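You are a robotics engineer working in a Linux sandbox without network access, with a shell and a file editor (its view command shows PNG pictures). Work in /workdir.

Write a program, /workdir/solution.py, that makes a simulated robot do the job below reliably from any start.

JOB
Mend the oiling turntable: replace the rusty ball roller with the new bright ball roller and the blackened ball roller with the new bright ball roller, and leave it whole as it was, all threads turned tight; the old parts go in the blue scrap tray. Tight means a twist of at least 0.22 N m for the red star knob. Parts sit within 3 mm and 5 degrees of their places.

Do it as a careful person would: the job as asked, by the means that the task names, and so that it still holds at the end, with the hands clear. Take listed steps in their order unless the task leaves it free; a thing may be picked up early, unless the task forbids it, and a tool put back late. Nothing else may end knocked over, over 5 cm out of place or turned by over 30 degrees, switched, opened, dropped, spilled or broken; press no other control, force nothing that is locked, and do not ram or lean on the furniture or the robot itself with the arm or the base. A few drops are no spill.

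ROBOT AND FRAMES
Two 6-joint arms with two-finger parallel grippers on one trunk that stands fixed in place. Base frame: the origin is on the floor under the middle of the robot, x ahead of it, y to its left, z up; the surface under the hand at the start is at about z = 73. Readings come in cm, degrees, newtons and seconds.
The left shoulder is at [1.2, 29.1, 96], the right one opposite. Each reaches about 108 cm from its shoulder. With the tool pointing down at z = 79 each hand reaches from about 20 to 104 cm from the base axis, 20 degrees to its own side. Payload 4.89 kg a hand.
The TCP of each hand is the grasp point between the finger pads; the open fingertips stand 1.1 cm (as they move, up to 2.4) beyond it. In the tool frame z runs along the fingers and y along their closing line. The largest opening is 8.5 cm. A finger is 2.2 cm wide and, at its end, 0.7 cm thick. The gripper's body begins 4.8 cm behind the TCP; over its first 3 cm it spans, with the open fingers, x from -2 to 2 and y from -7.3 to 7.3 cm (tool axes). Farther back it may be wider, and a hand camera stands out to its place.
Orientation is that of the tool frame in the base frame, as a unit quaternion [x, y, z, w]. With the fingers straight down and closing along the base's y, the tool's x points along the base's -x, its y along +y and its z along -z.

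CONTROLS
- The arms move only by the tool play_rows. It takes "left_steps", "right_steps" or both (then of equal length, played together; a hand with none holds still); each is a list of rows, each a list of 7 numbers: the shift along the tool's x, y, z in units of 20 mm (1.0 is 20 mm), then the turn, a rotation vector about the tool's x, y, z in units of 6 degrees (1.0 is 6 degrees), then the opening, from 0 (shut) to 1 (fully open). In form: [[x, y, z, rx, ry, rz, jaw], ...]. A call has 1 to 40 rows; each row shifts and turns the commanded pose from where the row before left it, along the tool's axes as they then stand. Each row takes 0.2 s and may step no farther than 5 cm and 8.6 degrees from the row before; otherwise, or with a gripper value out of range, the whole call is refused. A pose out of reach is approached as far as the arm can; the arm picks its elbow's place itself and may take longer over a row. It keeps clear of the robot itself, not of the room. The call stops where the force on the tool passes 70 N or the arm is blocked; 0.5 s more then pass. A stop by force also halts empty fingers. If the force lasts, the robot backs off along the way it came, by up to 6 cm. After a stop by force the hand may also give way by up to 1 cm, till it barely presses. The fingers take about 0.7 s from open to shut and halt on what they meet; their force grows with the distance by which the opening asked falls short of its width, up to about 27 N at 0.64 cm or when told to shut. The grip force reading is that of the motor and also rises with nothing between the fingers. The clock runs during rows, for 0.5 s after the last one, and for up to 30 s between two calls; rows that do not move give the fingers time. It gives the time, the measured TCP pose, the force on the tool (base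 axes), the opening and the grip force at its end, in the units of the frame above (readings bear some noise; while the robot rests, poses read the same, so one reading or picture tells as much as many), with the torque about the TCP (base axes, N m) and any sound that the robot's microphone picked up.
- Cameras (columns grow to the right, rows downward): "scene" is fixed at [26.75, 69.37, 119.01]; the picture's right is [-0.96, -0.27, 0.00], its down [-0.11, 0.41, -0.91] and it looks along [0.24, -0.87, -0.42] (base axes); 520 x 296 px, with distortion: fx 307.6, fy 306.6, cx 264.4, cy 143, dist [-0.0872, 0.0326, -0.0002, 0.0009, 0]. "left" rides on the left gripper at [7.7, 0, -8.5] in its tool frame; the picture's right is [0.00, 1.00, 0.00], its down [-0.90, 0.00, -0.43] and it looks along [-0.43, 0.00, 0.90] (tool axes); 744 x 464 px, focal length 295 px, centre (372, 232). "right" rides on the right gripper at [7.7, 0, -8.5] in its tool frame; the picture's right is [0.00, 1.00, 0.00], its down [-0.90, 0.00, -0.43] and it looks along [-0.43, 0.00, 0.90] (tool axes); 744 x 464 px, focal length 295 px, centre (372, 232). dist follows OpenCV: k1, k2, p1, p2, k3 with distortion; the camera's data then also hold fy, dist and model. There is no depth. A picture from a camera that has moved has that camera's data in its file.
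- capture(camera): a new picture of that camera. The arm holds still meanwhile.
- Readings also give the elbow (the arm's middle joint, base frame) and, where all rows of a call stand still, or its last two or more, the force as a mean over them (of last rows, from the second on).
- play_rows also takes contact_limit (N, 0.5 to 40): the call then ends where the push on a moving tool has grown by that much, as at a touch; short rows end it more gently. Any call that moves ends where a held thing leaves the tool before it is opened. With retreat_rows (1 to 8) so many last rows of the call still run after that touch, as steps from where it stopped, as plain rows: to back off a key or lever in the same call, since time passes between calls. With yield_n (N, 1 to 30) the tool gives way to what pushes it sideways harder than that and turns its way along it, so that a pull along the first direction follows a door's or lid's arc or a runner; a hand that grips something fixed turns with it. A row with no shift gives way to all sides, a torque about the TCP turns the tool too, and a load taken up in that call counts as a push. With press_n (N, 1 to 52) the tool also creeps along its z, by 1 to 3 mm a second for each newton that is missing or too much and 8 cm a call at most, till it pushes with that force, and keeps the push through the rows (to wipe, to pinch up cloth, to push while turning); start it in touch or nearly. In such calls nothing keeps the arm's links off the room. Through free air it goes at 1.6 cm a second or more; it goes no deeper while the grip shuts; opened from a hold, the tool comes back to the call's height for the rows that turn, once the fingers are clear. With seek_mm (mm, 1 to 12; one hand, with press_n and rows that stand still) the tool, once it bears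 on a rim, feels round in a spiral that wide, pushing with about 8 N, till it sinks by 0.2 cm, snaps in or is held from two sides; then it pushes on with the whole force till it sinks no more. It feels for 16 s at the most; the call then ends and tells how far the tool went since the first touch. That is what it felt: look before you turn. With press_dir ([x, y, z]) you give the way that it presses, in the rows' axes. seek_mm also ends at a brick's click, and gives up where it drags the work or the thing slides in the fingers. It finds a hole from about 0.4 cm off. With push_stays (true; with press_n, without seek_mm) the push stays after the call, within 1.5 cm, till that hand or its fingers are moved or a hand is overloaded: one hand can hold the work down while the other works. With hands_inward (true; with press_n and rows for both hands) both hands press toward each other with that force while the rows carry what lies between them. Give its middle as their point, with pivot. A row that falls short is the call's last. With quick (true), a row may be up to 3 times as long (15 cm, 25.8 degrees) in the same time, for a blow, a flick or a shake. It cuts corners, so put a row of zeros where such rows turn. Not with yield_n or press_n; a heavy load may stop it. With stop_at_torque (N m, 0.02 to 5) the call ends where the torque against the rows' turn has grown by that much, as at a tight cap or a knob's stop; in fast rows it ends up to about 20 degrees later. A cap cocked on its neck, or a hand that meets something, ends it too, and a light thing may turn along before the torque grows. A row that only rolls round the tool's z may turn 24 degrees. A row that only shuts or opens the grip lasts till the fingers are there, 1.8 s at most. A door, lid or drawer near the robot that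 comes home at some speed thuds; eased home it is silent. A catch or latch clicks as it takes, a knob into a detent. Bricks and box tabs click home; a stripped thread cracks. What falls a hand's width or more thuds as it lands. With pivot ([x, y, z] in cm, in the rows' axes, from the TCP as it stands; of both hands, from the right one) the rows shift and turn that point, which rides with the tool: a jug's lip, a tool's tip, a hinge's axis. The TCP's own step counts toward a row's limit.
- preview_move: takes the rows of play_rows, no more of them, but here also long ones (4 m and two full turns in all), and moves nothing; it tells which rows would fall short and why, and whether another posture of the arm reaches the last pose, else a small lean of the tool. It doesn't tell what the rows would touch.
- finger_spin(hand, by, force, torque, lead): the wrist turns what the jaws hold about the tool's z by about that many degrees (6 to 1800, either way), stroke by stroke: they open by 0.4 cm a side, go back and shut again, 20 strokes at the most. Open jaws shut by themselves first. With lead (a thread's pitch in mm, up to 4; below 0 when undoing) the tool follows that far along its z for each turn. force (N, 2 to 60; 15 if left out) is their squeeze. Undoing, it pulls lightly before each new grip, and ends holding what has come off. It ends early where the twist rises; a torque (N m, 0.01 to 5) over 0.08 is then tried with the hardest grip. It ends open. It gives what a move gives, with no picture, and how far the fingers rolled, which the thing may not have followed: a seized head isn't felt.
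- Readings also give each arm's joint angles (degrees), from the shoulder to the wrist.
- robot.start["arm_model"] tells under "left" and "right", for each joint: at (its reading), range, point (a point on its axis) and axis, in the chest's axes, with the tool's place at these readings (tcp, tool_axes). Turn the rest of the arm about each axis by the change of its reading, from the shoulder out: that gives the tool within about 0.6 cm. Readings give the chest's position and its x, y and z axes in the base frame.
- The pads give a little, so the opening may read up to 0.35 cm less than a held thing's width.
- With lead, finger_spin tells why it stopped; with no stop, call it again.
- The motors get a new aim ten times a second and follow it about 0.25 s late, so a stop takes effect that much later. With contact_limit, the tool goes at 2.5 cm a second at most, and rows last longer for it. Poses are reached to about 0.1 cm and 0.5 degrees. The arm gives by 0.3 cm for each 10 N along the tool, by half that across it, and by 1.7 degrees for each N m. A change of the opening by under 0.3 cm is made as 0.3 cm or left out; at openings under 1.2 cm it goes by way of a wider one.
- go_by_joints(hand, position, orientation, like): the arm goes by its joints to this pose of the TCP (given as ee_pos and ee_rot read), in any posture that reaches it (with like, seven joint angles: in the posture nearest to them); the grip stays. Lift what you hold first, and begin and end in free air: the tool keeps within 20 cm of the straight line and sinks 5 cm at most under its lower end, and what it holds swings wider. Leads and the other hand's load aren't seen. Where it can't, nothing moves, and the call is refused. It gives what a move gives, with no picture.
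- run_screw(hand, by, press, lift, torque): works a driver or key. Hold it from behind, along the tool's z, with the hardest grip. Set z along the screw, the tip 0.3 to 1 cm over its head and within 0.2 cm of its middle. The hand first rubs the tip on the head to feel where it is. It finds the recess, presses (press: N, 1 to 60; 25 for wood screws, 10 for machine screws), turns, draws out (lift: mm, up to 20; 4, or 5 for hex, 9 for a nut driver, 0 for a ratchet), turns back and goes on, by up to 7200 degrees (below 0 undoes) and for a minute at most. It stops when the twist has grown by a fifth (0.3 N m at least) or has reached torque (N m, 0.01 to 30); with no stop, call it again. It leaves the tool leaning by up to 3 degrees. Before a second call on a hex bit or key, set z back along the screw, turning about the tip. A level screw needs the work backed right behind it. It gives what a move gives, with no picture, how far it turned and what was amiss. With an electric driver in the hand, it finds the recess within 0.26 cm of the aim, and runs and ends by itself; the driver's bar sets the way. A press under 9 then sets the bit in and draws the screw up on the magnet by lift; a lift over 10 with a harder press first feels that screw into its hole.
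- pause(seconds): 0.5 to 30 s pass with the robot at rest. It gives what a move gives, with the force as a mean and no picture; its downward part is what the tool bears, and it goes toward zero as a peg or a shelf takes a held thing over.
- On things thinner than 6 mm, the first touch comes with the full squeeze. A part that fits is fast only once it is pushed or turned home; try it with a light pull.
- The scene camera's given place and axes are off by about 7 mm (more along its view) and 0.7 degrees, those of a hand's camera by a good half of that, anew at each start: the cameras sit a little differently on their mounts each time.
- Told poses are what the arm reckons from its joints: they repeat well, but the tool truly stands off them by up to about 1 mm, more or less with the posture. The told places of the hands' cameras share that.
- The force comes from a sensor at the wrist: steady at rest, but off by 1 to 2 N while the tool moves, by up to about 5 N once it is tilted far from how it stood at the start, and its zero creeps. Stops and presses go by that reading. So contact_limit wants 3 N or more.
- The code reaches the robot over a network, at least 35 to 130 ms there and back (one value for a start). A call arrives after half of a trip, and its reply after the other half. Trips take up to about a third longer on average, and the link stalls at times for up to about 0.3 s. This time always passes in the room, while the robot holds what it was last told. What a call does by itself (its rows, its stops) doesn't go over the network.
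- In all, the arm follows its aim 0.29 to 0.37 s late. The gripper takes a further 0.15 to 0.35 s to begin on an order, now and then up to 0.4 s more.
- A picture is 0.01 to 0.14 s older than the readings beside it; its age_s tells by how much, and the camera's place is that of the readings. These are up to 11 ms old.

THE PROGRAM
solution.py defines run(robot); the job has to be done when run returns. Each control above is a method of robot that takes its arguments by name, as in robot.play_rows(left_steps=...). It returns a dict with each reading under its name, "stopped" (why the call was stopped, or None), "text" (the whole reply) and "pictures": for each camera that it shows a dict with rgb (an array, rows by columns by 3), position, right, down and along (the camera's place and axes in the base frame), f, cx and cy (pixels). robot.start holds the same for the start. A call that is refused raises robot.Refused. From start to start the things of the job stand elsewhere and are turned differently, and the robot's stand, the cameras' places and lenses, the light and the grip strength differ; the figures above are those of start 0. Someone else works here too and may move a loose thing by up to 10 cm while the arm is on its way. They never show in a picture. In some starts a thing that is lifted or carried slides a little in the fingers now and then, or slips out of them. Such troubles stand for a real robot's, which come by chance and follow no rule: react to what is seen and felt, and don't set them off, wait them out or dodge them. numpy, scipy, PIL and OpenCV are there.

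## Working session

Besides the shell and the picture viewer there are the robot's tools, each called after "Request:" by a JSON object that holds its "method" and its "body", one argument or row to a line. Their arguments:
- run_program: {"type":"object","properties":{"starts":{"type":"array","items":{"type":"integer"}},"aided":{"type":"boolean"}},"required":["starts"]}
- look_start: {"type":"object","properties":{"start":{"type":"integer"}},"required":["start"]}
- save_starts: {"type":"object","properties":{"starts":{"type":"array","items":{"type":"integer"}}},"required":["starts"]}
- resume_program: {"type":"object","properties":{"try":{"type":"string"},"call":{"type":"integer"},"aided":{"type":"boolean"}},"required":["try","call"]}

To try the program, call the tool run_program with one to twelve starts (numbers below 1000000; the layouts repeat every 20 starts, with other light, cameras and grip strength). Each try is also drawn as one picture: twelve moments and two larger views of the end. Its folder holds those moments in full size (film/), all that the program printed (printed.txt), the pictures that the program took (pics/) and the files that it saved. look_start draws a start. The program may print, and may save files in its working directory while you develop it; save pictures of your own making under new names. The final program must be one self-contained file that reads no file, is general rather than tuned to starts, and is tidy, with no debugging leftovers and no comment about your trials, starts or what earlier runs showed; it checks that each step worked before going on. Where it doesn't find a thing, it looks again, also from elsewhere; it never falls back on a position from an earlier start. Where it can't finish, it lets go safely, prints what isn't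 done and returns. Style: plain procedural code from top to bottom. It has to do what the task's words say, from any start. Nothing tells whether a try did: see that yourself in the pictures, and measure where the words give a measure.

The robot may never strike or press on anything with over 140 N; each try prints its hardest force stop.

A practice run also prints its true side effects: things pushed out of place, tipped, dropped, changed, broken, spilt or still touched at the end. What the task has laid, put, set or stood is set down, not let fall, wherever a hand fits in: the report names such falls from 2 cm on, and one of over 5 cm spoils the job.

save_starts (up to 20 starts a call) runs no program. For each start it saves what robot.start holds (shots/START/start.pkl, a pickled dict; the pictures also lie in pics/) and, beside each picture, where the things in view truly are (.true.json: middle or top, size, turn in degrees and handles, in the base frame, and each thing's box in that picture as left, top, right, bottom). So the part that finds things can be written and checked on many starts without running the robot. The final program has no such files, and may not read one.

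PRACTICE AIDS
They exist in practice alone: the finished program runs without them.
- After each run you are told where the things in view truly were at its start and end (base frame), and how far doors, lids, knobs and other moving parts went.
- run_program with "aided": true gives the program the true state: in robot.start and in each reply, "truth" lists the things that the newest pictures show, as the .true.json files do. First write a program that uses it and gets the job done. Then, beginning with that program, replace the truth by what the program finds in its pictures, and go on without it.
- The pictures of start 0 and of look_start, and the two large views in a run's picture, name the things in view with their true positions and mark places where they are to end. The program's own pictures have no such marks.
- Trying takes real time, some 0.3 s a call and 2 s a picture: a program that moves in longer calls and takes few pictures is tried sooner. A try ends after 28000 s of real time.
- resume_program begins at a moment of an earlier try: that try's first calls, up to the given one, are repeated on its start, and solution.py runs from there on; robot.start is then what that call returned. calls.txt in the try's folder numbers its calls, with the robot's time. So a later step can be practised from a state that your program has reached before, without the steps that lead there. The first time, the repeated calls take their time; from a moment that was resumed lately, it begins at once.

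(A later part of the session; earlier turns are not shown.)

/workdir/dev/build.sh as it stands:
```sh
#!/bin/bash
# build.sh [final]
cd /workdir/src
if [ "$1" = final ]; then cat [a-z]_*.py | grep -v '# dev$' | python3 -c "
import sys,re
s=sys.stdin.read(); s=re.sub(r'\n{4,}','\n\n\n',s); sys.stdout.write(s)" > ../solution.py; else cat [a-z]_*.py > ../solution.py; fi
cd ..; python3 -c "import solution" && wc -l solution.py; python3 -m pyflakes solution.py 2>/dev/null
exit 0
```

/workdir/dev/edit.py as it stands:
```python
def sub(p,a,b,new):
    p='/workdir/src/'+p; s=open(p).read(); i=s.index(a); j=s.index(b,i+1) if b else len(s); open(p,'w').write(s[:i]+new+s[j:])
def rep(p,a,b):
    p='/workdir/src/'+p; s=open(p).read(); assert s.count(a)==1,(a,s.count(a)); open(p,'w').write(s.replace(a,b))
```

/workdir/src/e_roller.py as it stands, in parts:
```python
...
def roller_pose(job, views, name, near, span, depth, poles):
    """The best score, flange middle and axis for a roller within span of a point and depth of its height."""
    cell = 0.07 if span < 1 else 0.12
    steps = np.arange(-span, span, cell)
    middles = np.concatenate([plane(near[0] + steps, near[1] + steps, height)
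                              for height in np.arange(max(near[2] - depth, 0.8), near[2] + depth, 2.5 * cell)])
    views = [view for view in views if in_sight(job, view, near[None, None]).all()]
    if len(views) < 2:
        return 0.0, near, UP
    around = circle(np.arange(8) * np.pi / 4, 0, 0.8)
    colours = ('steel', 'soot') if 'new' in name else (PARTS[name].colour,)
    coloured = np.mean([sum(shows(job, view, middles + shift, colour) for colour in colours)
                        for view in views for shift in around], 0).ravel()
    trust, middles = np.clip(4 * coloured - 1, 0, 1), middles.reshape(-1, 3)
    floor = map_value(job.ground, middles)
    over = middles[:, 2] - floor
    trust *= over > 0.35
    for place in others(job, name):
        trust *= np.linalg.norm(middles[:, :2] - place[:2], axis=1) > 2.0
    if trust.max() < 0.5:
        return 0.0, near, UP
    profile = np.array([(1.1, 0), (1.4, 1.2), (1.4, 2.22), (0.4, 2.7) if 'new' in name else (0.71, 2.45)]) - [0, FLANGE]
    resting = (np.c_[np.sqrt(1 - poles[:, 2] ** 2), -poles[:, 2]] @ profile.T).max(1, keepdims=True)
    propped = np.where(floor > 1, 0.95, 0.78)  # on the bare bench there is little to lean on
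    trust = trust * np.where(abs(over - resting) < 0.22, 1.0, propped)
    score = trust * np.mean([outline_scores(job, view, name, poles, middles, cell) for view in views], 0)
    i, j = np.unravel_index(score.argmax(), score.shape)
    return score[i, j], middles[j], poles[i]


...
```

```bash
cd /workdir; cat > /tmp/e.py <<'EOF'
exec(open('/workdir/dev/edit.py').read())
rep('e_roller.py',"""    propped = np.where(floor > 1, 0.95, 0.78)  # on the bare bench there is little to lean on
    trust = trust * np.where(abs(over - resting) < 0.22, 1.0, propped)
""","""    leaning = np.where((floor > 1) & (poles[:, 2:] > 0.3), 0.95, 0.75)  # its foot may have caught in a hole
    trust = trust * np.where(abs(over - resting) < 0.22, 1.0, leaning)
""")
EOF
python3 /tmp/e.py; bash dev/build.sh
```

```text
1501 solution.py
```

Request:
{"method": "run_program", "body": {
  "starts": [114,60,63,67,69,70,71,72],
  "aided": true
}}

```text
start 114: the program ran to its end; ended at 720 s after 504 calls; force stops 0; side effects: turn roller1 on the floor; picture: runs/031_start114/film.png
truly, at the start (base frame, cm): turntable base middle [43.3, -5.2, 77.6], turned -88.0 degrees; bright ball roller middle [26.7, -27.8, 75.0], turned -78.0 degrees; bright ball roller middle [36.1, -24.6, 74.4], turned -70.0 degrees; turntable disc middle [43.3, -5.2, 80.8], turned -88.0 degrees; wide washer middle [43.3, -5.2, 81.1], turned -88.0 degrees; red star knob middle [43.3, -5.2, 82.4], turned -88.0 degrees; turn scrap top [36.1, 18.9, 73.4], turned -73.0 degrees; turntable leaflet middle [66.0, -4.0, 86.3], turned -89.0 degrees; yellow duster middle [52.0, -46.4, 75.8], its own corners [[49.4, -43.5, 73.9], [52.6, -54.3, 73.7], [51.2, -43.5, 78.1], [53.3, -37.4, 76.5]],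 18% lying open; finishing box leaflet middle [74.4, -54.5, 86.3], turned -90.0 degrees; blue scrap tray middle [36.1, 18.9, 74.5], turned -73.0 degrees; wax brush middle [33.5, -39.5, 78.3], turned -90.0 degrees; folded green t-shirt middle [66.9, 48.6, 75.9], turned -89.0 degrees; folded green t-shirt middle [68.6, 49.1, 73.9], turned -91.0 degrees; red stain bottle middle [33.5, -46.7, 77.0], turned -90.0 degrees; finishing box middle [51.0, -55.5, 75.0], turned -90.0 degrees
truly, at the end (base frame, cm): turntable base middle [43.3, -5.2, 77.6], turned -88.0 degrees; bright ball roller middle [41.4, -11.7, 75.9], turned -88.0 degrees; bright ball roller middle [36.1, -24.6, 74.4], turned -70.0 degrees; bright ball roller middle [48.7, -1.0, 75.9], turned -88.0 degrees; bright ball roller middle [41.0, 1.2, 75.9], turned -88.0 degrees; turntable disc middle [49.9, 24.6, 76.5], turned -93.0 degrees; brass bush middle [49.8, 24.6, 75.6], turned -93.0 degrees; wide washer middle [45.2, -22.8, 73.2], turned -101.0 degrees; red star knob middle [29.6, -16.9, 74.0], turned -62.0 degrees; rusty ball roller middle [35.5, 20.5, 74.8], turned 4.0 degrees; blackened ball roller middle [49.0, -9.0, 75.9], turned -88.0 degrees; turn scrap top [36.1, 18.9, 73.4], turned -73.0 degrees; wax brush middle [33.5, -39.5, 78.3], turned -90.0 degrees; black stain bottle middle [26.0, -43.1, 77.0], turned -90.0 degrees; spare roller holder middle [25.2, -33.0, 73.9], turned -79.0 degrees; red stain bottle middle [33.5, -46.7, 77.0], turned -90.0 degrees
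Trying again: the rusty roller left the fingers.
Trying again: the first new roller left the fingers.
Trying again: the fingers did not close on the first new roller.
Trying again: the fingers did not close on the first new roller.
Trying again: the fingers did not close on the first new roller.
Trying again: a finger met something beside the first new roller.
Trying again: a finger met something beside the first new roller.
Trying again: a finger met something beside the first new roller.
Trying again: a finger met something beside the first new roller.
Trying again: a finger met something beside the first new roller.
Trying again: a finger met something beside the first new roller.
Trying again: a finger met something beside the first new roller.
Trying again: a finger met something beside the first new roller.
Stopped because the first new roller could not be brought to its place. Not done: replace the rusty roller; replace the blackened roller; put back the disc; put back the washer; screw the knob tight.

start 60: the program ran to its end; ended at 1098 s after 728 calls; force stops 0; side effects: none; picture: runs/031_start60/film.png
truly, at the start (base frame, cm): turntable base middle [53.8, -9.4, 77.6], turned -92.0 degrees; bright ball roller middle [35.0, -33.1, 74.4], turned -126.0 degrees; bright ball roller middle [41.5, -23.1, 74.4], turned 75.0 degrees; turntable disc middle [53.8, -9.4, 80.8], turned -92.0 degrees; brass bush middle [53.8, -9.4, 78.3], turned -92.0 degrees; wide washer middle [53.8, -9.4, 81.1], turned -92.0 degrees; red star knob middle [53.8, -9.4, 82.4], turned -92.0 degrees; turn scrap top [38.9, 15.9, 73.4], turned -61.0 degrees; yellow duster middle [57.0, -46.4, 75.8], its own corners [[54.4, -43.5, 73.9], [57.6, -54.3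, 73.7], [56.2, -43.4, 78.1], [58.3, -37.4, 76.5]], 18% lying open; finishing box leaflet middle [79.4, -54.5, 86.3], turned -90.0 degrees; turntable leaflet middle [80.6, -9.2, 86.3], turned -94.0 degrees; wax brush middle [38.5, -39.5, 78.3], turned -90.0 degrees; finishing box middle [56.0, -55.5, 75.0], turned -90.0 degrees; red stain bottle middle [38.5, -46.7, 77.0], turned -90.0 degrees; blue scrap tray middle [38.9, 15.9, 74.5], turned -61.0 degrees; spare roller holder middle [34.9, -21.0, 73.9], turned -93.0 degrees
truly, at the end (base frame, cm): turntable base middle [53.7, -9.3, 77.6], turned -93.0 degrees; turntable disc middle [53.6, -9.3, 80.8], turned -93.0 degrees; wide washer middle [53.7, -9.3, 81.1], turned 101.0 degrees; red star knob middle [53.7, -9.3, 82.4], turned 32.0 degrees; rusty ball roller middle [38.6, 17.2, 74.8], turned -155.0 degrees; blackened ball roller middle [40.8, 12.6, 74.8], turned -152.0 degrees; turn scrap top [38.9, 15.9, 73.4], turned -61.0 degrees; turntable leaflet middle [80.6, -9.2, 86.3], turned -94.0 degrees; pale drawer middle [33.5, -5.0, 77.4], turned -83.0 degrees; blue scrap tray middle [38.9, 15.9, 74.5], turned -61.0 degrees; spare roller holder middle [34.9, -21.0, 73.9], turned -93.0 degrees; wax brush middle [38.5, -39.5, 78.3], turned -90.0 degrees
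Trying again: the rusty roller left the fingers.
Trying again: a part is not where it was last seen.
Trying again: the first new roller left the fingers.
Trying again: the first new roller left the fingers.
Trying again: the second new roller left the fingers.
Trying again: the second new roller left the fingers.
Trying again: the second new roller left the fingers.
Trying again: the second new roller left the fingers.
The turntable is mended; the knob took a twist of at least 0.30 N m.

start 63: the program ran to its end; ended at 577 s after 366 calls; force stops 0; side effects: turn roller1 on the floor; picture: runs/031_start63/film.png
truly, at the start (base frame, cm): turntable base middle [55.7, -9.1, 77.6], turned -85.0 degrees; bright ball roller middle [32.0, -35.9, 74.4], turned 171.0 degrees; bright ball roller middle [54.3, -15.7, 75.9], turned -85.0 degrees; bright ball roller middle [38.9, -32.2, 75.0], turned -83.0 degrees; turntable disc middle [55.7, -9.1, 80.8], turned -85.0 degrees; brass bush middle [55.7, -9.1, 78.3], turned -85.0 degrees; wide washer middle [55.7, -9.1, 81.1], turned -85.0 degrees; red star knob middle [55.7, -9.1, 82.4], turned -85.0 degrees; turn scrap top [34.7, 7.4, 73.4], turned -71.0 degrees; blue scrap tray middle [34.7, 7.4, 74.5], turned -71.0 degrees; spare roller holder middle [38.5, -29.4, 73.9], turned -83.0 degrees; wax brush middle [38.5, -44.5, 78.3], turned -90.0 degrees; pale drawer middle [33.5, -10.0, 77.4], turned -83.0 degrees; turntable leaflet middle [78.7, -13.0, 86.3], turned -93.0 degrees; yellow duster middle [57.0, -51.4, 75.8], its own corners [[54.4, -48.5, 73.9], [57.6, -59.3, 73.7], [56.2, -48.5, 78.1], [58.3, -42.4, 76.5]], 18% lying open; red stain bottle middle [38.5, -51.7, 77.0], turned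 -90.0 degrees
truly, at the end (base frame, cm): turntable base middle [55.8, -9.0, 77.6], turned -84.0 degrees; bright ball roller middle [54.3, -15.7, 75.9], turned -84.0 degrees; bright ball roller middle [38.9, -32.2, 75.0], turned -83.0 degrees; bright ball roller middle [60.8, -4.5, 75.9], turned -84.0 degrees; bright ball roller middle [53.0, -2.8, 75.9], turned -84.0 degrees; turntable disc middle [52.4, 12.8, 76.5], turned -80.0 degrees; brass bush middle [52.4, 12.8, 75.6], turned -85.0 degrees; wide washer middle [69.5, 16.4, 73.2], turned -102.0 degrees; red star knob middle [48.8, -25.1, 74.0], turned -86.0 degrees; rusty ball roller middle [33.6, 10.5, 74.8], turned -160.0 degrees; blackened ball roller middle [61.6, -12.5, 75.9], turned -84.0 degrees; wax brush middle [38.5, -44.5, 78.3], turned -90.0 degrees; black stain bottle middle [31.0, -48.1, 77.0], turned -90.0 degrees; red stain bottle middle [38.5, -51.7, 77.0], turned -90.0 degrees; brown wax stick middle [31.0, -55.3, 76.8], turned -90.0 degrees; cork block middle [38.5, -58.9, 76.5], turned -90.0 degrees
Trying again: the rusty roller left the fingers.
Trying again: the first new roller left the fingers.
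Stopped because the first new roller is nowhere to be seen. Not done: replace the rusty roller; replace the blackened roller; put back the disc; put back the washer; screw the knob tight.
The hand could not be cleared because the hand did not get where it was sent.

start 67: the program ran to its end; ended at 637 s after 437 calls; force stops 0; side effects: none; picture: runs/031_start67/film.png
truly, at the start (base frame, cm): turntable base middle [49.2, -10.7, 77.6], turned -77.0 degrees; bright ball roller middle [27.5, -25.2, 74.4], turned -88.0 degrees; bright ball roller middle [45.7, -4.9, 75.9], turned -77.0 degrees; turntable disc middle [49.2, -10.7, 80.8], turned -77.0 degrees; brass bush middle [49.2, -10.7, 78.3], turned -77.0 degrees; wide washer middle [49.2, -10.7, 81.1], turned -77.0 degrees; red star knob middle [49.2, -10.7, 82.4], turned -77.0 degrees; turn scrap top [29.1, 18.6, 73.4], turned -115.0 degrees; finishing box leaflet middle [74.4, -49.5, 86.3], turned -90.0 degrees; turntable leaflet middle [72.5, -4.5, 86.3], turned -90.0 degrees; yellow duster middle [52.0, -41.4, 75.8], its own corners [[49.4, -38.5, 73.9], [52.6, -49.3, 73.7], [51.2, -38.5, 78.1], [53.3, -32.4, 76.5]], 18% lying open; finishing box middle [51.0, -50.5, 75.0], turned -90.0 degrees; blue scrap tray middle [29.1, 18.6, 74.5], turned -115.0 degrees; wax brush middle [33.5, -34.5, 78.3], turned -90.0 degrees; red stain bottle middle [33.5, -41.7, 77.0], turned -90.0 degrees; pale drawer middle [28.5, 0.0, 77.4], turned -83.0 degrees
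truly, at the end (base frame, cm): turntable base middle [49.2, -10.7, 77.6], turned -77.0 degrees; bright ball roller middle [29.6, -15.1, 75.0], turned -83.0 degrees; bright ball roller middle [48.5, -17.5, 75.9], turned -77.0 degrees; bright ball roller middle [28.4, -33.6, 74.4], turned 158.0 degrees; bright ball roller middle [53.6, -5.6, 75.9], turned -77.0 degrees; bright ball roller middle [45.7, -4.9, 75.9], turned -77.0 degrees; turntable disc middle [46.5, 11.2, 76.5], turned -77.0 degrees; brass bush middle [46.4, 11.2, 75.6], turned -77.0 degrees; wide washer middle [59.1, 23.2, 73.2], turned -98.0 degrees; red star knob middle [39.6, -24.8, 74.0], turned -122.0 degrees; rusty ball roller middle [30.5, 21.9, 74.8], turned -19.0 degrees; blackened ball roller middle [55.4, -13.4, 75.9], turned -77.0 degrees; turn scrap top [29.1, 18.6, 73.4], turned -115.0 degrees; wax brush middle [33.5, -34.5, 78.3], turned -90.0 degrees; black stain bottle middle [26.0, -38.1, 77.0], turned -90.0 degrees; red stain bottle middle [33.5, -41.7, 77.0], turned -90.0 degrees
Trying again: the rusty roller left the fingers.
Trying again: the first new roller left the fingers.
Trying again: a finger met something beside the first new roller.
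Trying again: a finger met something beside the first new roller.
Trying again: a finger met something beside the first new roller.
Trying again: a finger met something beside the first new roller.
Trying again: a finger met something beside the first new roller.
Trying again: a finger met something beside the first new roller.
Trying again: a finger met something beside the first new roller.
Trying again: a finger met something beside the first new roller.
Trying again: a finger met something beside the first new roller.
Trying again: a finger met something beside the first new roller.
Trying again: a finger met something beside the first new roller.
Stopped because the first new roller could not be brought to its place. Not done: replace the rusty roller; replace the blackened roller; put back the disc; put back the washer; screw the knob tight.

start 69: the program ran to its end; ended at 1071 s after 702 calls; force stops 0; side effects: none; picture: runs/031_start69/film.png
truly, at the start (base frame, cm): turntable base middle [53.6, -10.5, 77.6], turned -84.0 degrees; bright ball roller middle [37.2, -27.3, 75.0], turned -77.0 degrees; bright ball roller middle [52.2, -17.2, 75.9], turned -84.0 degrees; bright ball roller middle [31.6, -30.4, 74.4], turned -45.0 degrees; turntable disc middle [53.6, -10.5, 80.8], turned -84.0 degrees; brass bush middle [53.6, -10.5, 78.3], turned -84.0 degrees; wide washer middle [53.6, -10.5, 81.1], turned -84.0 degrees; red star knob middle [53.6, -10.5, 82.4], turned -84.0 degrees; turn scrap top [40.7, 18.3, 73.4], turned -100.0 degrees; blue scrap tray middle [40.7, 18.3, 74.5], turned -100.0 degrees; wax brush middle [38.5, -39.5, 78.3], turned -90.0 degrees; spare roller holder middle [37.8, -30.0, 73.9], turned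 -77.0 degrees; yellow duster middle [57.0, -46.4, 75.8], its own corners [[54.4, -43.5, 73.9], [57.6, -54.3, 73.7], [56.2, -43.5, 78.1], [58.3, -37.4, 76.5]], 18% lying open; red stain bottle middle [38.5, -46.7, 77.0], turned -90.0 degrees; pale drawer middle [33.5, -5.0, 77.4], turned -83.0 degrees; black stain bottle middle [31.0, -43.1, 77.0], turned -90.0 degrees
truly, at the end (base frame, cm): turntable base middle [53.6, -10.5, 77.6], turned -84.0 degrees; bright ball roller middle [52.1, -17.2, 75.9], turned -84.0 degrees; turntable disc middle [53.5, -10.6, 80.8], turned -84.0 degrees; wide washer middle [53.6, -10.6, 81.1], turned -118.0 degrees; red star knob middle [53.6, -10.5, 82.4], turned -168.0 degrees; rusty ball roller middle [41.1, 21.0, 74.8], turned 173.0 degrees; blackened ball roller middle [40.3, 16.0, 74.8], turned -14.0 degrees; turn scrap top [40.7, 18.3, 73.4], turned -100.0 degrees; turntable leaflet middle [75.8, -9.7, 86.3], turned -90.0 degrees; pale drawer middle [33.5, -5.0, 77.4], turned -83.0 degrees; blue scrap tray middle [40.7, 18.3, 74.5], turned -100.0 degrees; spare roller holder middle [38.2, -29.9, 73.9], turned -79.0 degrees; wax brush middle [38.5, -39.5, 78.3], turned -90.0 degrees
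Trying again: the rusty roller left the fingers.
Trying again: the first new roller left the fingers.
Trying again: the second new roller left the fingers.
The turntable is mended; the knob took a twist of at least 0.30 N m.

start 70: the program ran to its end; ended at 596 s after 363 calls; force stops 0; side effects: none; picture: runs/031_start70/film.png
truly, at the start (base frame, cm): turntable base middle [55.2, -9.9, 77.6], turned -96.0 degrees; bright ball roller middle [40.5, -32.7, 74.4], turned -64.0 degrees; bright ball roller middle [38.0, -24.3, 75.0], turned -75.0 degrees; turntable disc middle [55.2, -9.9, 80.8], turned -96.0 degrees; brass bush middle [55.2, -9.9, 78.3], turned -96.0 degrees; wide washer middle [55.2, -9.9, 81.1], turned -96.0 degrees; red star knob middle [55.2, -9.9, 82.4], turned -96.0 degrees; finishing box leaflet middle [79.4, -54.5, 86.3], turned -90.0 degrees; yellow duster middle [57.0, -46.4, 75.8], its own corners [[54.4, -43.5, 73.9], [57.6, -54.3, 73.7], [56.2, -43.4, 78.1], [58.3, -37.4, 76.5]], 18% lying open; blue scrap tray middle [32.5, 12.8, 74.5], turned -94.0 degrees; pale drawer middle [33.5, -5.0, 77.4], turned -83.0 degrees; turntable leaflet middle [78.9, -8.1, 86.3], turned -93.0 degrees; finishing box middle [56.0, -55.5, 75.0], turned -90.0 degrees; wax brush middle [38.5, -39.5, 78.3], turned -90.0 degrees; red stain bottle middle [38.5, -46.7, 77.0], turned -90.0 degrees; cork block middle [38.5, -53.9, 76.5], turned -90.0 degrees
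truly, at the end (base frame, cm): turntable base middle [55.2, -9.9, 77.6], turned -96.0 degrees; bright ball roller middle [44.0, -49.4, 74.4], turned -28.0 degrees; bright ball roller middle [52.4, -16.1, 75.9], turned -96.0 degrees; bright ball roller middle [38.0, -24.3, 75.0], turned -75.0 degrees; bright ball roller middle [61.1, -6.5, 75.9], turned -96.0 degrees; bright ball roller middle [53.8, -3.3, 75.9], turned -96.0 degrees; turntable disc middle [49.6, 11.6, 76.5], turned -96.0 degrees; brass bush middle [49.6, 11.6, 75.6], turned -96.0 degrees; wide washer middle [65.2, 19.2, 73.2], turned -114.0 degrees; red star knob middle [51.6, -27.3, 74.0], turned -76.0 degrees; rusty ball roller middle [32.0, 13.6, 74.8], turned -27.0 degrees; blackened ball roller middle [60.2, -14.5, 75.9], turned -96.0 degrees; turn scrap top [32.5, 12.8, 73.4], turned -94.0 degrees; pale drawer middle [33.5, -5.0, 77.4], turned -83.0 degrees; spare roller holder middle [37.3, -21.6, 73.9], turned -75.0 degrees; blue scrap tray middle [32.5, 12.8, 74.5], turned -94.0 degrees
Trying again: the rusty roller left the fingers.
Trying again: the first new roller left the fingers.
Stopped because the first new roller is nowhere to be seen. Not done: replace the rusty roller; replace the blackened roller; put back the disc; put back the washer; screw the knob tight.

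start 71: the program ran to its end; ended at 1199 s after 800 calls; force stops 0; side effects: turn roller3 on the floor; picture: runs/031_start71/film.png
truly, at the start (base frame, cm): turntable base middle [53.7, -7.4, 77.6], turned -86.0 degrees; bright ball roller middle [43.6, -26.0, 75.0], turned -92.0 degrees; bright ball roller middle [52.1, -14.1, 75.9], turned -86.0 degrees; bright ball roller middle [36.7, -31.5, 74.4], turned -116.0 degrees; turntable disc middle [53.7, -7.4, 80.8], turned -86.0 degrees; brass bush middle [53.7, -7.4, 78.3], turned -86.0 degrees; wide washer middle [53.7, -7.4, 81.1], turned -86.0 degrees; red star knob middle [53.7, -7.4, 82.4], turned -86.0 degrees; turn scrap top [41.0, 16.5, 73.4], turned -92.0 degrees; wax brush middle [43.5, -39.5, 78.3], turned -90.0 degrees; spare roller holder middle [43.5, -28.8, 73.9], turned -92.0 degrees; blue scrap tray middle [41.0, 16.5, 74.5], turned -92.0 degrees; pale drawer middle [38.5, -5.0, 77.4], turned -83.0 degrees; red stain bottle middle [43.5, -46.7, 77.0], turned -90.0 degrees; black stain bottle middle [36.0, -43.1, 77.0], turned -90.0 degrees; yellow duster middle [62.0, -46.4, 75.8], its own corners [[59.4, -43.5, 73.9], [62.6, -54.3, 73.7], [61.2, -43.5, 78.1], [63.3, -37.4, 76.5]], 18% lying open
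truly, at the end (base frame, cm): turntable base middle [53.7, -7.4, 77.6], turned -86.0 degrees; bright ball roller middle [44.6, -25.0, 75.0], turned -93.0 degrees; bright ball roller middle [52.1, -14.0, 75.9], turned -86.0 degrees; bright ball roller middle [58.9, -3.0, 75.9], turned -86.0 degrees; bright ball roller middle [51.1, -1.2, 75.9], turned -86.0 degrees; turntable disc middle [65.6, 12.4, 76.5], turned -85.0 degrees; brass bush middle [65.7, 12.4, 75.6], turned -85.0 degrees; wide washer middle [56.0, -24.8, 73.2], turned -84.0 degrees; red star knob middle [37.9, -15.3, 74.0], turned -20.0 degrees; rusty ball roller middle [41.0, 18.8, 74.8], turned 171.0 degrees; blackened ball roller middle [59.5, -11.0, 75.9], turned -86.0 degrees; turn scrap top [41.0, 16.5, 73.4], turned -92.0 degrees; wax brush middle [43.5, -39.5, 78.3], turned -90.0 degrees; spare roller holder middle [44.4, -27.9, 73.9], turned -92.0 degrees; black stain bottle middle [36.0, -43.1, 77.0], turned -90.0 degrees; red stain bottle middle [43.5, -46.7, 77.0], turned -90.0 degrees
Trying again: the rusty roller left the fingers.
Trying again: the first new roller left the fingers.
Trying again: the fingers did not close on the first new roller.
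Trying again: the fingers did not close on the first new roller.
Trying again: the fingers did not close on the first new roller.
Trying again: the fingers did not close on the first new roller.
Trying again: the hand did not get where it was sent.
Trying again: the fingers did not close on the first new roller.
Trying again: the fingers did not close on the first new roller.
Trying again: the fingers did not close on the first new roller.
Trying again: the fingers did not close on the first new roller.
Trying again: the fingers did not close on the first new roller.
Trying again: the fingers did not close on the first new roller.
Stopped because the first new roller could not be brought to its place. Not done: replace the rusty roller; replace the blackened roller; put back the disc; put back the washer; screw the knob tight.

start 72: the program ran to its end; ended at 903 s after 579 calls; force stops 0; side effects: none; picture: runs/031_start72/film.png
truly, at the start (base frame, cm): turntable base middle [48.6, -13.2, 77.6], turned -86.0 degrees; bright ball roller middle [27.1, -23.4, 74.4], turned 105.0 degrees; bright ball roller middle [31.9, -33.6, 74.4], turned -139.0 degrees; turntable disc middle [48.6, -13.2, 80.8], turned -86.0 degrees; brass bush middle [48.6, -13.2, 78.3], turned -86.0 degrees; wide washer middle [48.6, -13.2, 81.1], turned -86.0 degrees; red star knob middle [48.6, -13.2, 82.4], turned -86.0 degrees; turn scrap top [31.4, 9.3, 73.4], turned 105.0 degrees; turntable leaflet middle [72.9, -6.3, 86.3], turned -92.0 degrees; yellow duster middle [52.0, -46.4, 75.8], its own corners [[49.4, -43.5, 73.9], [52.6, -54.3, 73.7], [51.2, -43.4, 78.1], [53.3, -37.4, 76.5]], 18% lying open; finishing box leaflet middle [74.4, -54.5, 86.3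], turned -90.0 degrees; blue scrap tray middle [31.4, 9.3, 74.5], turned 105.0 degrees; wax brush middle [33.5, -39.5, 78.3], turned -90.0 degrees; pale drawer middle [28.5, -5.0, 77.4], turned -83.0 degrees; finishing box middle [51.0, -55.5, 75.0], turned -90.0 degrees; red stain bottle middle [33.5, -46.7, 77.0], turned -90.0 degrees
truly, at the end (base frame, cm): turntable base middle [48.6, -13.2, 77.6], turned -86.0 degrees; turntable disc middle [48.5, -13.1, 80.8], turned -86.0 degrees; wide washer middle [48.6, -13.1, 81.1], turned -28.0 degrees; red star knob middle [48.6, -13.2, 82.4], turned 37.0 degrees; rusty ball roller middle [32.1, 4.3, 74.8], turned 40.0 degrees; blackened ball roller middle [31.2, 11.1, 74.8], turned -156.0 degrees; turn scrap top [31.9, 8.8, 73.4], turned 103.0 degrees; turntable leaflet middle [72.9, -6.3, 86.3], turned -92.0 degrees; pale drawer middle [28.5, -5.0, 77.4], turned -83.0 degrees; spare roller holder middle [32.6, -23.9, 73.9], turned -81.0 degrees; blue scrap tray middle [31.9, 8.8, 74.5], turned 103.0 degrees; wax brush middle [33.6, -40.1, 78.3], turned -92.0 degrees; yellow duster middle [52.0, -46.4, 75.8], its own corners [[49.4, -43.5, 73.9], [52.6, -54.3, 73.7], [51.2, -43.4, 78.1], [53.3, -37.4, 76.5]], 18% lying open
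Trying again: the rusty roller left the fingers.
Trying again: the first new roller left the fingers.
Trying again: the second new roller left the fingers.
The turntable is mended; the knob took a twist of at least 0.30 N m.
```

```bash
cd /workdir; for s in 114 67 71; do echo "=== $s"; grep -E "MISHAP|STOP|SHORT|GAVE|FOUND|DROPPING|pose|attitude|set down|closed|SOUND" runs/031_start$s/log.txt | sed -n '/DROPPING first/,$p' | cut -c1-210 | head -42; done
```

```text
=== 114
 426.7 #304 DROPPING first new roller [0.76 0.   0.67 0.22] p [ 26.66 -27.83  12.22] F [0.0, -0.2, -0.6] Tz -0.01 gap 2.75 gf 39.8 J7 3.0 
 430.6 #306 MISHAP the first new roller left the fingers p [ 26.76 -27.81  13.29] F [-0.2, -0.7, 0.4] Tz 0.0 gap 0.0 gf 29.9 J7 2.9 
 443.6 #318    pose 0.12 [ 26.54 -27.77   2.15] [-0.23  0.27  0.94]
 468.9 #332    pose 0.21 [ 27.87 -33.24   2.25] [ 0.19 -0.19 -0.96]
 468.9 #332 FOUND first new roller [ 27.87 -33.24   0.54] [ 0.19 -0.19 -0.96] T [36.1, -24.6, 74.4] y-70.0 t0
 468.9 #333 attitude first new roller [ 27.87 -33.24   2.25] -44.86 0.0 room 0.0
 482.4 #338 closed first new roller p [ 27.93 -33.26   4.18] F [0.6, -0.4, 2.2] Tz 0.0 gap 0.0 gf 29.6 J7 19.1 
 482.4 #338 MISHAP the fingers did not close on the first new roller p [ 27.93 -33.26   4.18] F [0.6, -0.4, 2.2] Tz 0.0 gap 0.0 gf 29.6 J7 19.1 
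 495.7 #350    pose 0.28 [ 26.54 -34.62   2.1 ] [ 0.07 -0.29 -0.95]
 495.7 #350 FOUND first new roller [ 26.54 -34.62   0.39] [ 0.07 -0.29 -0.95] T [36.1, -24.6, 74.4] y-70.0 t0
 495.7 #351 attitude first new roller [ 26.54 -34.62   2.1 ] -77.33 0.0 room 0.0
 507.8 #355 closed first new roller p [ 26.55 -34.64   4.18] F [-0.7, 0.0, 6.4] Tz 0.02 gap 0.0 gf 31.7 J7 -12.5 
 507.8 #355 MISHAP the fingers did not close on the first new roller p [ 26.55 -34.64   4.18] F [-0.7, 0.0, 6.4] Tz 0.02 gap 0.0 gf 31.7 J7 -12.5 
 522.1 #367    pose 0.22 [ 26.53 -34.63   2.28] [ 0.19 -0.19 -0.96]
 522.1 #367 FOUND first new roller [ 26.53 -34.63   0.57] [ 0.19 -0.19 -0.96] T [36.1, -24.6, 74.4] y-70.0 t0
 522.1 #368 attitude first new roller [ 26.53 -34.63   2.28] -44.86 0.0 room 0.0
 534.3 #373 closed first new roller p [ 26.54 -34.69   4.2 ] F [0.5, -0.4, 2.9] Tz 0.01 gap 0.0 gf 30.8 J7 20.6 
 534.3 #373 MISHAP the fingers did not close on the first new roller p [ 26.54 -34.69   4.2 ] F [0.5, -0.4, 2.9] Tz 0.01 gap 0.0 gf 30.8 J7 20.6 
 547.5 #385    pose 0.31 [ 25.87 -35.92   1.15] [ 0.19 -0.19 -0.96]
 547.5 #385 FOUND first new roller [ 25.87 -35.92  -0.56] [ 0.19 -0.19 -0.96] T [36.1, -24.6, 74.4] y-70.0 t0
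 547.5 #386 attitude first new roller [ 25.87 -35.92   1.15] -44.86 0.0 room 0.0
 557.7 #390 MISHAP a finger met something beside the first new roller p [ 25.84 -35.93   3.99] F [-0.1, -0.1, 1.1] Tz 0.02 gap 4.45 gf 0.1 J7 21.6 stopped in row 8 (left hand): the force on the tool changed by 
 569.7 #401    pose 0.31 [ 25.91 -35.91   1.15] [ 0.19 -0.19 -0.96]
 569.7 #401 FOUND first new roller [ 25.91 -35.91  -0.56] [ 0.19 -0.19 -0.96] T [36.1, -24.6, 74.4] y-70.0 t0
 569.7 #402 attitude first new roller [ 25.91 -35.91   1.15] -44.86 0.0 room 0.0
 580.1 #406 MISHAP a finger met something beside the first new roller p [ 25.92 -35.9    4.  ] F [0.3, -0.7, 0.9] Tz 0.01 gap 4.45 gf 0.0 J7 21.3 stopped in row 7 (left hand): the force on the tool changed by a
 591.9 #417    pose 0.3 [ 25.85 -35.88   1.15] [ 0.19 -0.19 -0.96]
 591.9 #417 FOUND first new roller [ 25.85 -35.88  -0.56] [ 0.19 -0.19 -0.96] T [36.1, -24.6, 74.4] y-70.0 t0
 591.9 #418 attitude first new roller [ 25.85 -35.88   1.15] -44.86 0.0 room 0.0
 603.0 #422 MISHAP a finger met something beside the first new roller p [ 25.87 -35.93   4.  ] F [0.2, -0.5, 1.4] Tz 0.01 gap 4.39 gf 0.4 J7 21.2 stopped in row 8 (left hand): the force on the tool changed by a
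 614.8 #433    pose 0.31 [ 25.89 -35.92   1.15] [ 0.19 -0.19 -0.96]
 614.8 #433 FOUND first new roller [ 25.89 -35.92  -0.56] [ 0.19 -0.19 -0.96] T [36.1, -24.6, 74.4] y-70.0 t0
 614.8 #434 attitude first new roller [ 25.89 -35.92   1.15] -44.86 0.0 room 0.0
 625.9 #438 MISHAP a finger met something beside the first new roller p [ 25.91 -35.96   3.99] F [0.1, -1.0, 0.7] Tz 0.02 gap 4.45 gf 0.1 J7 21.2 stopped in row 8 (left hand): the force on the tool changed by a
 637.9 #449    pose 0.31 [ 25.88 -35.89   1.15] [ 0.19 -0.19 -0.96]
 637.9 #449 FOUND first new roller [ 25.88 -35.89  -0.56] [ 0.19 -0.19 -0.96] T [36.1, -24.6, 74.4] y-70.0 t0
 637.9 #450 attitude first new roller [ 25.88 -35.89   1.15] -44.86 0.0 room 0.0
 648.9 #454 MISHAP a finger met something beside the first new roller p [ 25.89 -35.94   4.  ] F [0.5, -1.0, 0.7] Tz 0.0 gap 4.39 gf 0.2 J7 21.1 stopped in row 8 (left hand): the force on the tool changed by as
 660.7 #465    pose 0.3 [ 25.85 -35.9    1.15] [ 0.19 -0.19 -0.96]
 660.7 #465 FOUND first new roller [ 25.85 -35.9   -0.56] [ 0.19 -0.19 -0.96] T [36.1, -24.6, 74.4] y-70.0 t0
 660.7 #466 attitude first new roller [ 25.85 -35.9    1.15] -44.86 0.0 room 0.0
 671.5 #470 MISHAP a finger met something beside the first new roller p [ 25.88 -35.91   3.99] F [0.2, -1.1, 0.4] Tz 0.03 gap 4.45 gf 0.1 J7 21.3 stopped in row 8 (left hand): the force on the tool changed by a
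=== 67
 370.4 #253 DROPPING first new roller [0.51 0.13 0.97 0.01] p [ 27.47 -25.21  11.28] F [-0.1, -0.2, -0.4] Tz 0.01 gap 2.75 gf 28.9 J7 121.1 
 374.7 #255 MISHAP the first new roller left the fingers p [ 27.5  -25.23  12.33] F [-0.3, 0.6, -0.1] Tz 0.0 gap 0.0 gf 23.3 J7 121.4 
 387.6 #267    pose 0.11 [ 26.34 -21.95   1.4 ] [-0.05 -0.82 -0.57]
 412.4 #281    pose 0.3 [ 28.28 -33.9    1.63] [-0.13 -0.96  0.25]
 412.4 #281 FOUND first new roller [ 28.28 -33.9   -0.08] [-0.13 -0.96  0.25] T [28.4, -33.6, 74.4] y158.0 t75
 412.4 #282 attitude first new roller [ 28.28 -33.9    1.63] -97.76 0.0 room 0.36
 418.5 #284 MISHAP a finger met something beside the first new roller p [ 28.26 -33.89   8.69] F [-0.3, 0.3, 1.5] Tz 0.04 gap 4.35 gf 0.4 J7 -33.9 stopped in row 16 (left hand): the force on the tool changed by
 430.9 #295    pose 0.3 [ 28.32 -33.86   1.5 ] [-0.05 -0.98  0.18]
 430.9 #295 FOUND first new roller [ 28.32 -33.86  -0.21] [-0.05 -0.98  0.18] T [28.4, -33.6, 74.4] y158.0 t75
 430.9 #296 attitude first new roller [ 28.32 -33.86   1.5 ] 86.98 0.0 room 0.14
 440.1 #299 MISHAP a finger met something beside the first new roller p [ 28.42 -33.92   8.77] F [-0.2, 0.0, 1.9] Tz 0.03 gap 4.41 gf 0.0 J7 150.9 stopped in row 16 (left hand): the force on the tool changed by
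 452.2 #310    pose 0.33 [ 28.31 -33.87   1.63] [-0.13 -0.96  0.25]
 452.2 #310 FOUND first new roller [ 28.31 -33.87  -0.08] [-0.13 -0.96  0.25] T [28.4, -33.6, 74.4] y158.0 t75
 452.2 #311 attitude first new roller [ 28.31 -33.87   1.63] -7.76 0.0 room 0.0
 463.0 #315 MISHAP a finger met something beside the first new roller p [ 28.42 -33.71   5.66] F [0.0, 1.3, 1.8] Tz 0.02 gap 4.41 gf 0.1 J7 55.6 stopped in row 4 (left hand): the force on the tool changed by as
 474.1 #325    pose 0.31 [ 28.3  -33.88   1.63] [-0.13 -0.96  0.25]
 474.1 #325 FOUND first new roller [ 28.3  -33.88  -0.08] [-0.13 -0.96  0.25] T [28.4, -33.6, 74.4] y158.0 t75
 474.1 #326 attitude first new roller [ 28.3  -33.88   1.63] -187.76 0.0 room 0.0
 485.0 #330 MISHAP a finger met something beside the first new roller p [ 28.35 -33.63   5.7 ] F [-0.3, 1.0, 1.4] Tz 0.04 gap 4.41 gf 0.3 J7 -123.9 stopped in row 3 (left hand): the force on the tool changed by
 498.4 #341    pose 0.3 [ 28.29 -33.87   1.5 ] [-0.13 -0.96  0.25]
 498.4 #341 FOUND first new roller [ 28.29 -33.87  -0.21] [-0.13 -0.96  0.25] T [28.4, -33.6, 74.4] y158.0 t75
 498.4 #342 attitude first new roller [ 28.29 -33.87   1.5 ] -97.76 0.0 room 0.39
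 505.3 #344 MISHAP a finger met something beside the first new roller p [ 28.33 -33.89   8.72] F [-0.8, 0.9, 1.3] Tz -0.01 gap 4.41 gf 0.1 J7 -33.8 stopped in row 16 (left hand): the force on the tool changed b
 517.8 #355    pose 0.3 [ 28.28 -33.88   1.63] [-0.13 -0.96  0.25]
 517.8 #355 FOUND first new roller [ 28.28 -33.88  -0.08] [-0.13 -0.96  0.25] T [28.4, -33.6, 74.4] y158.0 t75
 517.8 #356 attitude first new roller [ 28.28 -33.88   1.63] 82.24 0.0 room 0.0
 527.0 #359 MISHAP a finger met something beside the first new roller p [ 28.27 -33.91   8.65] F [-0.8, 0.7, 1.0] Tz 0.04 gap 4.45 gf 0.0 J7 145.9 stopped in row 17 (left hand): the force on the tool changed by
 539.3 #370    pose 0.31 [ 28.27 -33.87   1.5 ] [-0.13 -0.96  0.25]
 539.3 #370 FOUND first new roller [ 28.27 -33.87  -0.21] [-0.13 -0.96  0.25] T [28.4, -33.6, 74.4] y158.0 t75
 539.3 #371 attitude first new roller [ 28.27 -33.87   1.5 ] -7.76 0.0 room 0.0
 549.2 #375 MISHAP a finger met something beside the first new roller p [ 28.36 -33.6    5.71] F [-0.5, 0.2, -0.1] Tz 0.02 gap 4.45 gf 0.0 J7 56.2 stopped in row 3 (left hand): the force on the tool changed by 
 560.3 #385    pose 0.29 [ 28.31 -33.81   1.5 ] [-0.05 -0.98  0.18]
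 560.3 #385 FOUND first new roller [ 28.31 -33.81  -0.21] [-0.05 -0.98  0.18] T [28.4, -33.6, 74.4] y158.0 t75
 560.3 #386 attitude first new roller [ 28.31 -33.81   1.5 ] -183.02 0.0 room 0.0
 570.2 #390 MISHAP a finger met something beside the first new roller p [ 28.31 -33.56   5.71] F [0.0, 0.2, 1.4] Tz 0.03 gap 4.35 gf 0.0 J7 -119.4 stopped in row 3 (left hand): the force on the tool changed by 
 583.5 #401    pose 0.3 [ 28.32 -33.96   1.33] [-0.13 -0.96  0.25]
 583.5 #401 FOUND first new roller [ 28.32 -33.96  -0.38] [-0.13 -0.96  0.25] T [28.4, -33.6, 74.4] y158.0 t75
 583.5 #402 attitude first new roller [ 28.32 -33.96   1.33] -97.76 0.0 room 0.35
 590.2 #404 MISHAP a finger met something beside the first new roller p [ 28.34 -33.9    8.69] F [-0.7, 0.5, 1.8] Tz -0.01 gap 4.35 gf 0.7 J7 -33.6 stopped in row 16 (left hand): the force on the tool changed b
 602.7 #415    pose 0.33 [ 28.31 -33.85   1.63] [-0.13 -0.96  0.25]
 602.7 #415 FOUND first new roller [ 28.31 -33.85  -0.08] [-0.13 -0.96  0.25] T [28.4, -33.6, 74.4] y158.0 t75
 602.7 #416 attitude first new roller [ 28.31 -33.85   1.63] 82.24 0.0 room 0.0
=== 71
 372.1 #258 DROPPING first new roller [0.84 0.25 0.09 0.63] p [ 36.64 -31.43  11.81] F [-0.1, -0.7, -1.3] Tz -0.01 gap 2.79 gf 39.6 J7 57.7 
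 376.3 #260 MISHAP the first new roller left the fingers p [ 36.71 -31.45  12.81] F [0.3, -0.6, -0.9] Tz 0.0 gap 0.0 gf 32.5 J7 57.6 
 388.1 #271    pose 0.1 [ 39.57 -32.51   1.92] [0.89 0.09 0.44]
 412.8 #285    pose 0.19 [ 43.27 -31.39   2.75] [ 0.19 -0.19 -0.96]
 412.8 #285 FOUND first new roller [ 43.27 -31.39   1.04] [ 0.19 -0.19 -0.96] T [43.6, -26.0, 75.0] y-92.0 t0
 412.8 #286 attitude first new roller [ 43.27 -31.39   2.75] -44.86 0.0 room 0.0
 425.4 #291 closed first new roller p [ 43.3  -31.47   4.51] F [-0.6, -0.1, 0.0] Tz 0.0 gap 0.0 gf 31.8 J7 9.0 
 425.4 #291 MISHAP the fingers did not close on the first new roller p [ 43.3  -31.47   4.51] F [-0.6, -0.1, 0.0] Tz 0.0 gap 0.0 gf 31.8 J7 9.0 
 439.0 #303    pose 0.2 [ 43.36 -31.45   2.25] [ 0.19 -0.19 -0.96]
 439.0 #303 FOUND first new roller [ 43.36 -31.45   0.54] [ 0.19 -0.19 -0.96] T [43.6, -26.0, 75.0] y-92.0 t0
 439.0 #304 attitude first new roller [ 43.36 -31.45   2.25] -44.86 0.0 room 0.0
 451.1 #309 closed first new roller p [ 43.39 -31.4    4.16] F [0.0, -0.2, 2.6] Tz 0.01 gap 0.0 gf 28.4 J7 8.9 
 451.1 #309 MISHAP the fingers did not close on the first new roller p [ 43.39 -31.4    4.16] F [0.0, -0.2, 2.6] Tz 0.01 gap 0.0 gf 28.4 J7 8.9 
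 464.6 #321    pose 0.19 [ 44.1  -30.38   2.68] [ 0.19 -0.19 -0.96]
 480.9 #335    pose 0.09 [ 54.93 -23.14   6.5 ] [ 0.91  0.16 -0.38]
 500.8 #345    pose 0.18 [ 44.08 -30.48   2.75] [ 0.19 -0.19 -0.96]
 518.0 #359    pose 0.1 [ 54.09 -25.79   6.32] [ 0.3   0.16 -0.94]
 538.7 #369    pose 0.2 [ 44.3  -30.65   2.25] [-0. -0.  1.]
 538.7 #369 FOUND first new roller [ 44.33 -30.68   0.69]  T [44.6, -25.0, 75.0] y-93.0 t0
 538.7 #370 attitude first new roller [ 44.33 -30.68   4.44] 0.0 0.0 room 0.0
 551.0 #376 closed first new roller p [ 43.62 -30.25   4.41] F [-0.1, -0.6, 0.5] Tz -0.01 gap 0.0 gf 32.1 J7 52.8 
 551.0 #376 MISHAP the fingers did not close on the first new roller p [ 43.62 -30.25   4.41] F [-0.1, -0.6, 0.5] Tz -0.01 gap 0.0 gf 32.1 J7 52.8 
 563.2 #387    pose 0.17 [ 44.12 -30.38   2.75] [ 0.19 -0.19 -0.96]
 587.9 #401    pose 0.2 [ 44.12 -30.44   2.68] [ 0.19 -0.19 -0.96]
 587.9 #401 FOUND first new roller [ 44.12 -30.44   0.97] [ 0.19 -0.19 -0.96] T [44.6, -25.0, 75.0] y-93.0 t0
 587.9 #402 attitude first new roller [ 44.12 -30.44   2.68] -44.86 0.0 room 0.0
 600.7 #407 closed first new roller p [ 44.1  -30.5    4.47] F [0.5, -0.7, -0.2] Tz 0.01 gap 0.0 gf 32.8 J7 8.0 
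 600.7 #407 MISHAP the fingers did not close on the first new roller p [ 44.1  -30.5    4.47] F [0.5, -0.7, -0.2] Tz 0.01 gap 0.0 gf 32.8 J7 8.0 
 614.2 #419    pose 0.17 [ 44.25 -30.36   2.8 ] [ 0.19 -0.19 -0.96]
 630.6 #433    pose 0.09 [ 54.7  -23.23   6.5 ] [ 0.19 -0.19 -0.96]
 650.5 #443    pose 0.19 [ 44.24 -30.37   2.68] [ 0.19 -0.19 -0.96]
 667.4 #457    pose 0.09 [ 54.02 -25.28   5.25] [-0.84  0.48 -0.27]
 687.1 #467    pose 0.19 [ 44.11 -30.77   2.75] [ 0.19  0.16 -0.97]
 702.7 #481    pose 0.08 [ 54.07 -24.34   1.63] [-0.87  0.05 -0.5 ]
 722.6 #491    pose 0.18 [ 44.1  -30.45   2.75] [ 0.19 -0.19 -0.96]
 787.6 #521    pose 0.07 [ 16.26 -30.18   1.92] [ 0.99 -0.11  0.  ]
 790.6 #523 SHORT [ 18.21 -33.23  26.  ] clock: 790.6 | left_ee_pos: [18.24, -33.24, 89.27] | left_ee_rot: [0.708, 0.706, 0.001, 0.001] | left_force: [0.1, -0.5, -0.3] | left_torque: [0.04, 0.02, -0.01] | left_
 790.6 #523 MISHAP the hand did not get where it was sent p [ 18.24 -33.24  16.29] F [0.1, -0.5, -0.3] Tz -0.01 gap 8.49 gf 0.0 J7 -19.4 
 802.4 #533    pose 0.18 [ 44.06 -30.4    2.75] [ 0.19 -0.19 -0.96]
 819.0 #547    pose 0.09 [ 54.91 -23.16   6.32] [ 0.86  0.22 -0.45]
 838.1 #557    pose 0.2 [ 44.15 -30.49   2.68] [ 0.19 -0.19 -0.96]
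 838.1 #557 FOUND first new roller [ 44.15 -30.49   0.96] [ 0.19 -0.19 -0.96] T [44.6, -25.0, 75.0] y-93.0 t0
```

```bash
cd /workdir; for d in runs/0*; do f=$d/log.txt; [ -f $f ] || continue; if ! grep -q DROPPING $f; then n=$(grep -c "left the fingers" $f); if [ $n -gt 0 ]; then echo "== $d $(tail -2 $f | grep -c GAVE)"; grep -B2 -A30 "MISHAP.*left the fingers" $f | grep -E "left the fingers|FOUND|carried|closed" | head -4 | cut -c1-170; fi; fi; done; echo; for d in runs/0*; do [ -f $d/log.txt ] && ! grep -q DROPPING $d/log.txt && grep -q "screw the knob" $d/log.txt && echo $d; done | wc -l
```

```text
== runs/016_start28 0
 327.2 #253 MISHAP the blackened roller left the fingers p [53.53 -3.68 13.64] F [-0.4, 0.1, -0.5] Tz 0.0 gap 0.0 gf 25.7 J7 32.2 stopped in row 6 (left hand): the held t
 332.8 #259 FOUND blackened roller [53.89 -4.42  0.9 ] share 0.5 T [53.6, -4.2, 76.6] y-101.0 t29
 346.6 #270 closed blackened roller p [54.28 -4.45  5.06] F [0.0, 4.3, 3.7] Tz -0.01 gap 3.15 gf 35.6 J7 32.4 
 353.1 #273 carried blackened roller p [36.16 20.99 14.3 ] F [-0.1, -0.6, -0.5] Tz 0.01 gap 2.89 gf 35.7 J7 13.3 
== runs/016_start36 1
 533.6 #401 MISHAP the first new roller left the fingers p [ 34.67 -17.26   9.05] F [-0.3, 0.4, 0.4] Tz -0.01 gap 0.0 gf 27.4 J7 52.3 stopped in row 5 (left hand): the he
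 549.1 #415 FOUND first new roller [ 47.4  -10.36   2.74] share 0.39 T [48.2, -10.7, 75.9] y-91.0 t0
 557.9 #422 closed first new roller p [ 47.42 -10.64   6.75] F [-1.0, 1.2, 5.3] Tz 0.0 gap 0.0 gf 23.8 J7 40.3 
 564.1 #428 FOUND first new roller [ 47.59 -10.13   3.15] share 0.37 T [48.2, -10.7, 75.9] y-92.0 t0
== runs/022_start206 0
 456.6 #318 MISHAP the disc left the fingers p [51.28 -2.75 11.69] F [0.5, -0.9, -0.7] Tz -0.01 gap 1.2 gf 2.3 J7 52.5 stopped in row 6 (left hand): the held thing left t
 463.7 #324 FOUND disc [51.31 -3.15 -0.08]  T -
 481.0 #336 closed disc p [51.26 -3.1   3.44] F [0.1, -0.8, 0.1] Tz -0.03 gap 4.4 gf 39.6 J7 62.7 
 487.0 #339 carried disc p [ 46.89 -24.29  15.31] F [0.5, 0.1, -3.2] Tz -0.01 gap 4.37 gf 38.7 J7 78.5 
== runs/022_start207 0
 403.8 #288 MISHAP the second new roller left the fingers p [ 29.67 -15.05  10.51] F [-1.2, -0.3, 0.3] Tz -0.01 gap 0.0 gf 26.4 J7 -24.9 stopped in row 5 (left hand): the
 411.1 #295 FOUND second new roller [ 29.85 -15.18   0.5 ]  T -
 422.6 #303 closed second new roller p [ 29.84 -15.22   4.29] F [-1.5, 0.4, 0.9] Tz 0.02 gap 2.79 gf 32.7 J7 -25.6 
 428.7 #306 carried second new roller p [ 55.52 -13.48  14.03] F [-0.6, 0.6, -0.5] Tz -0.01 gap 2.79 gf 32.8 J7 -42.4 

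26
```

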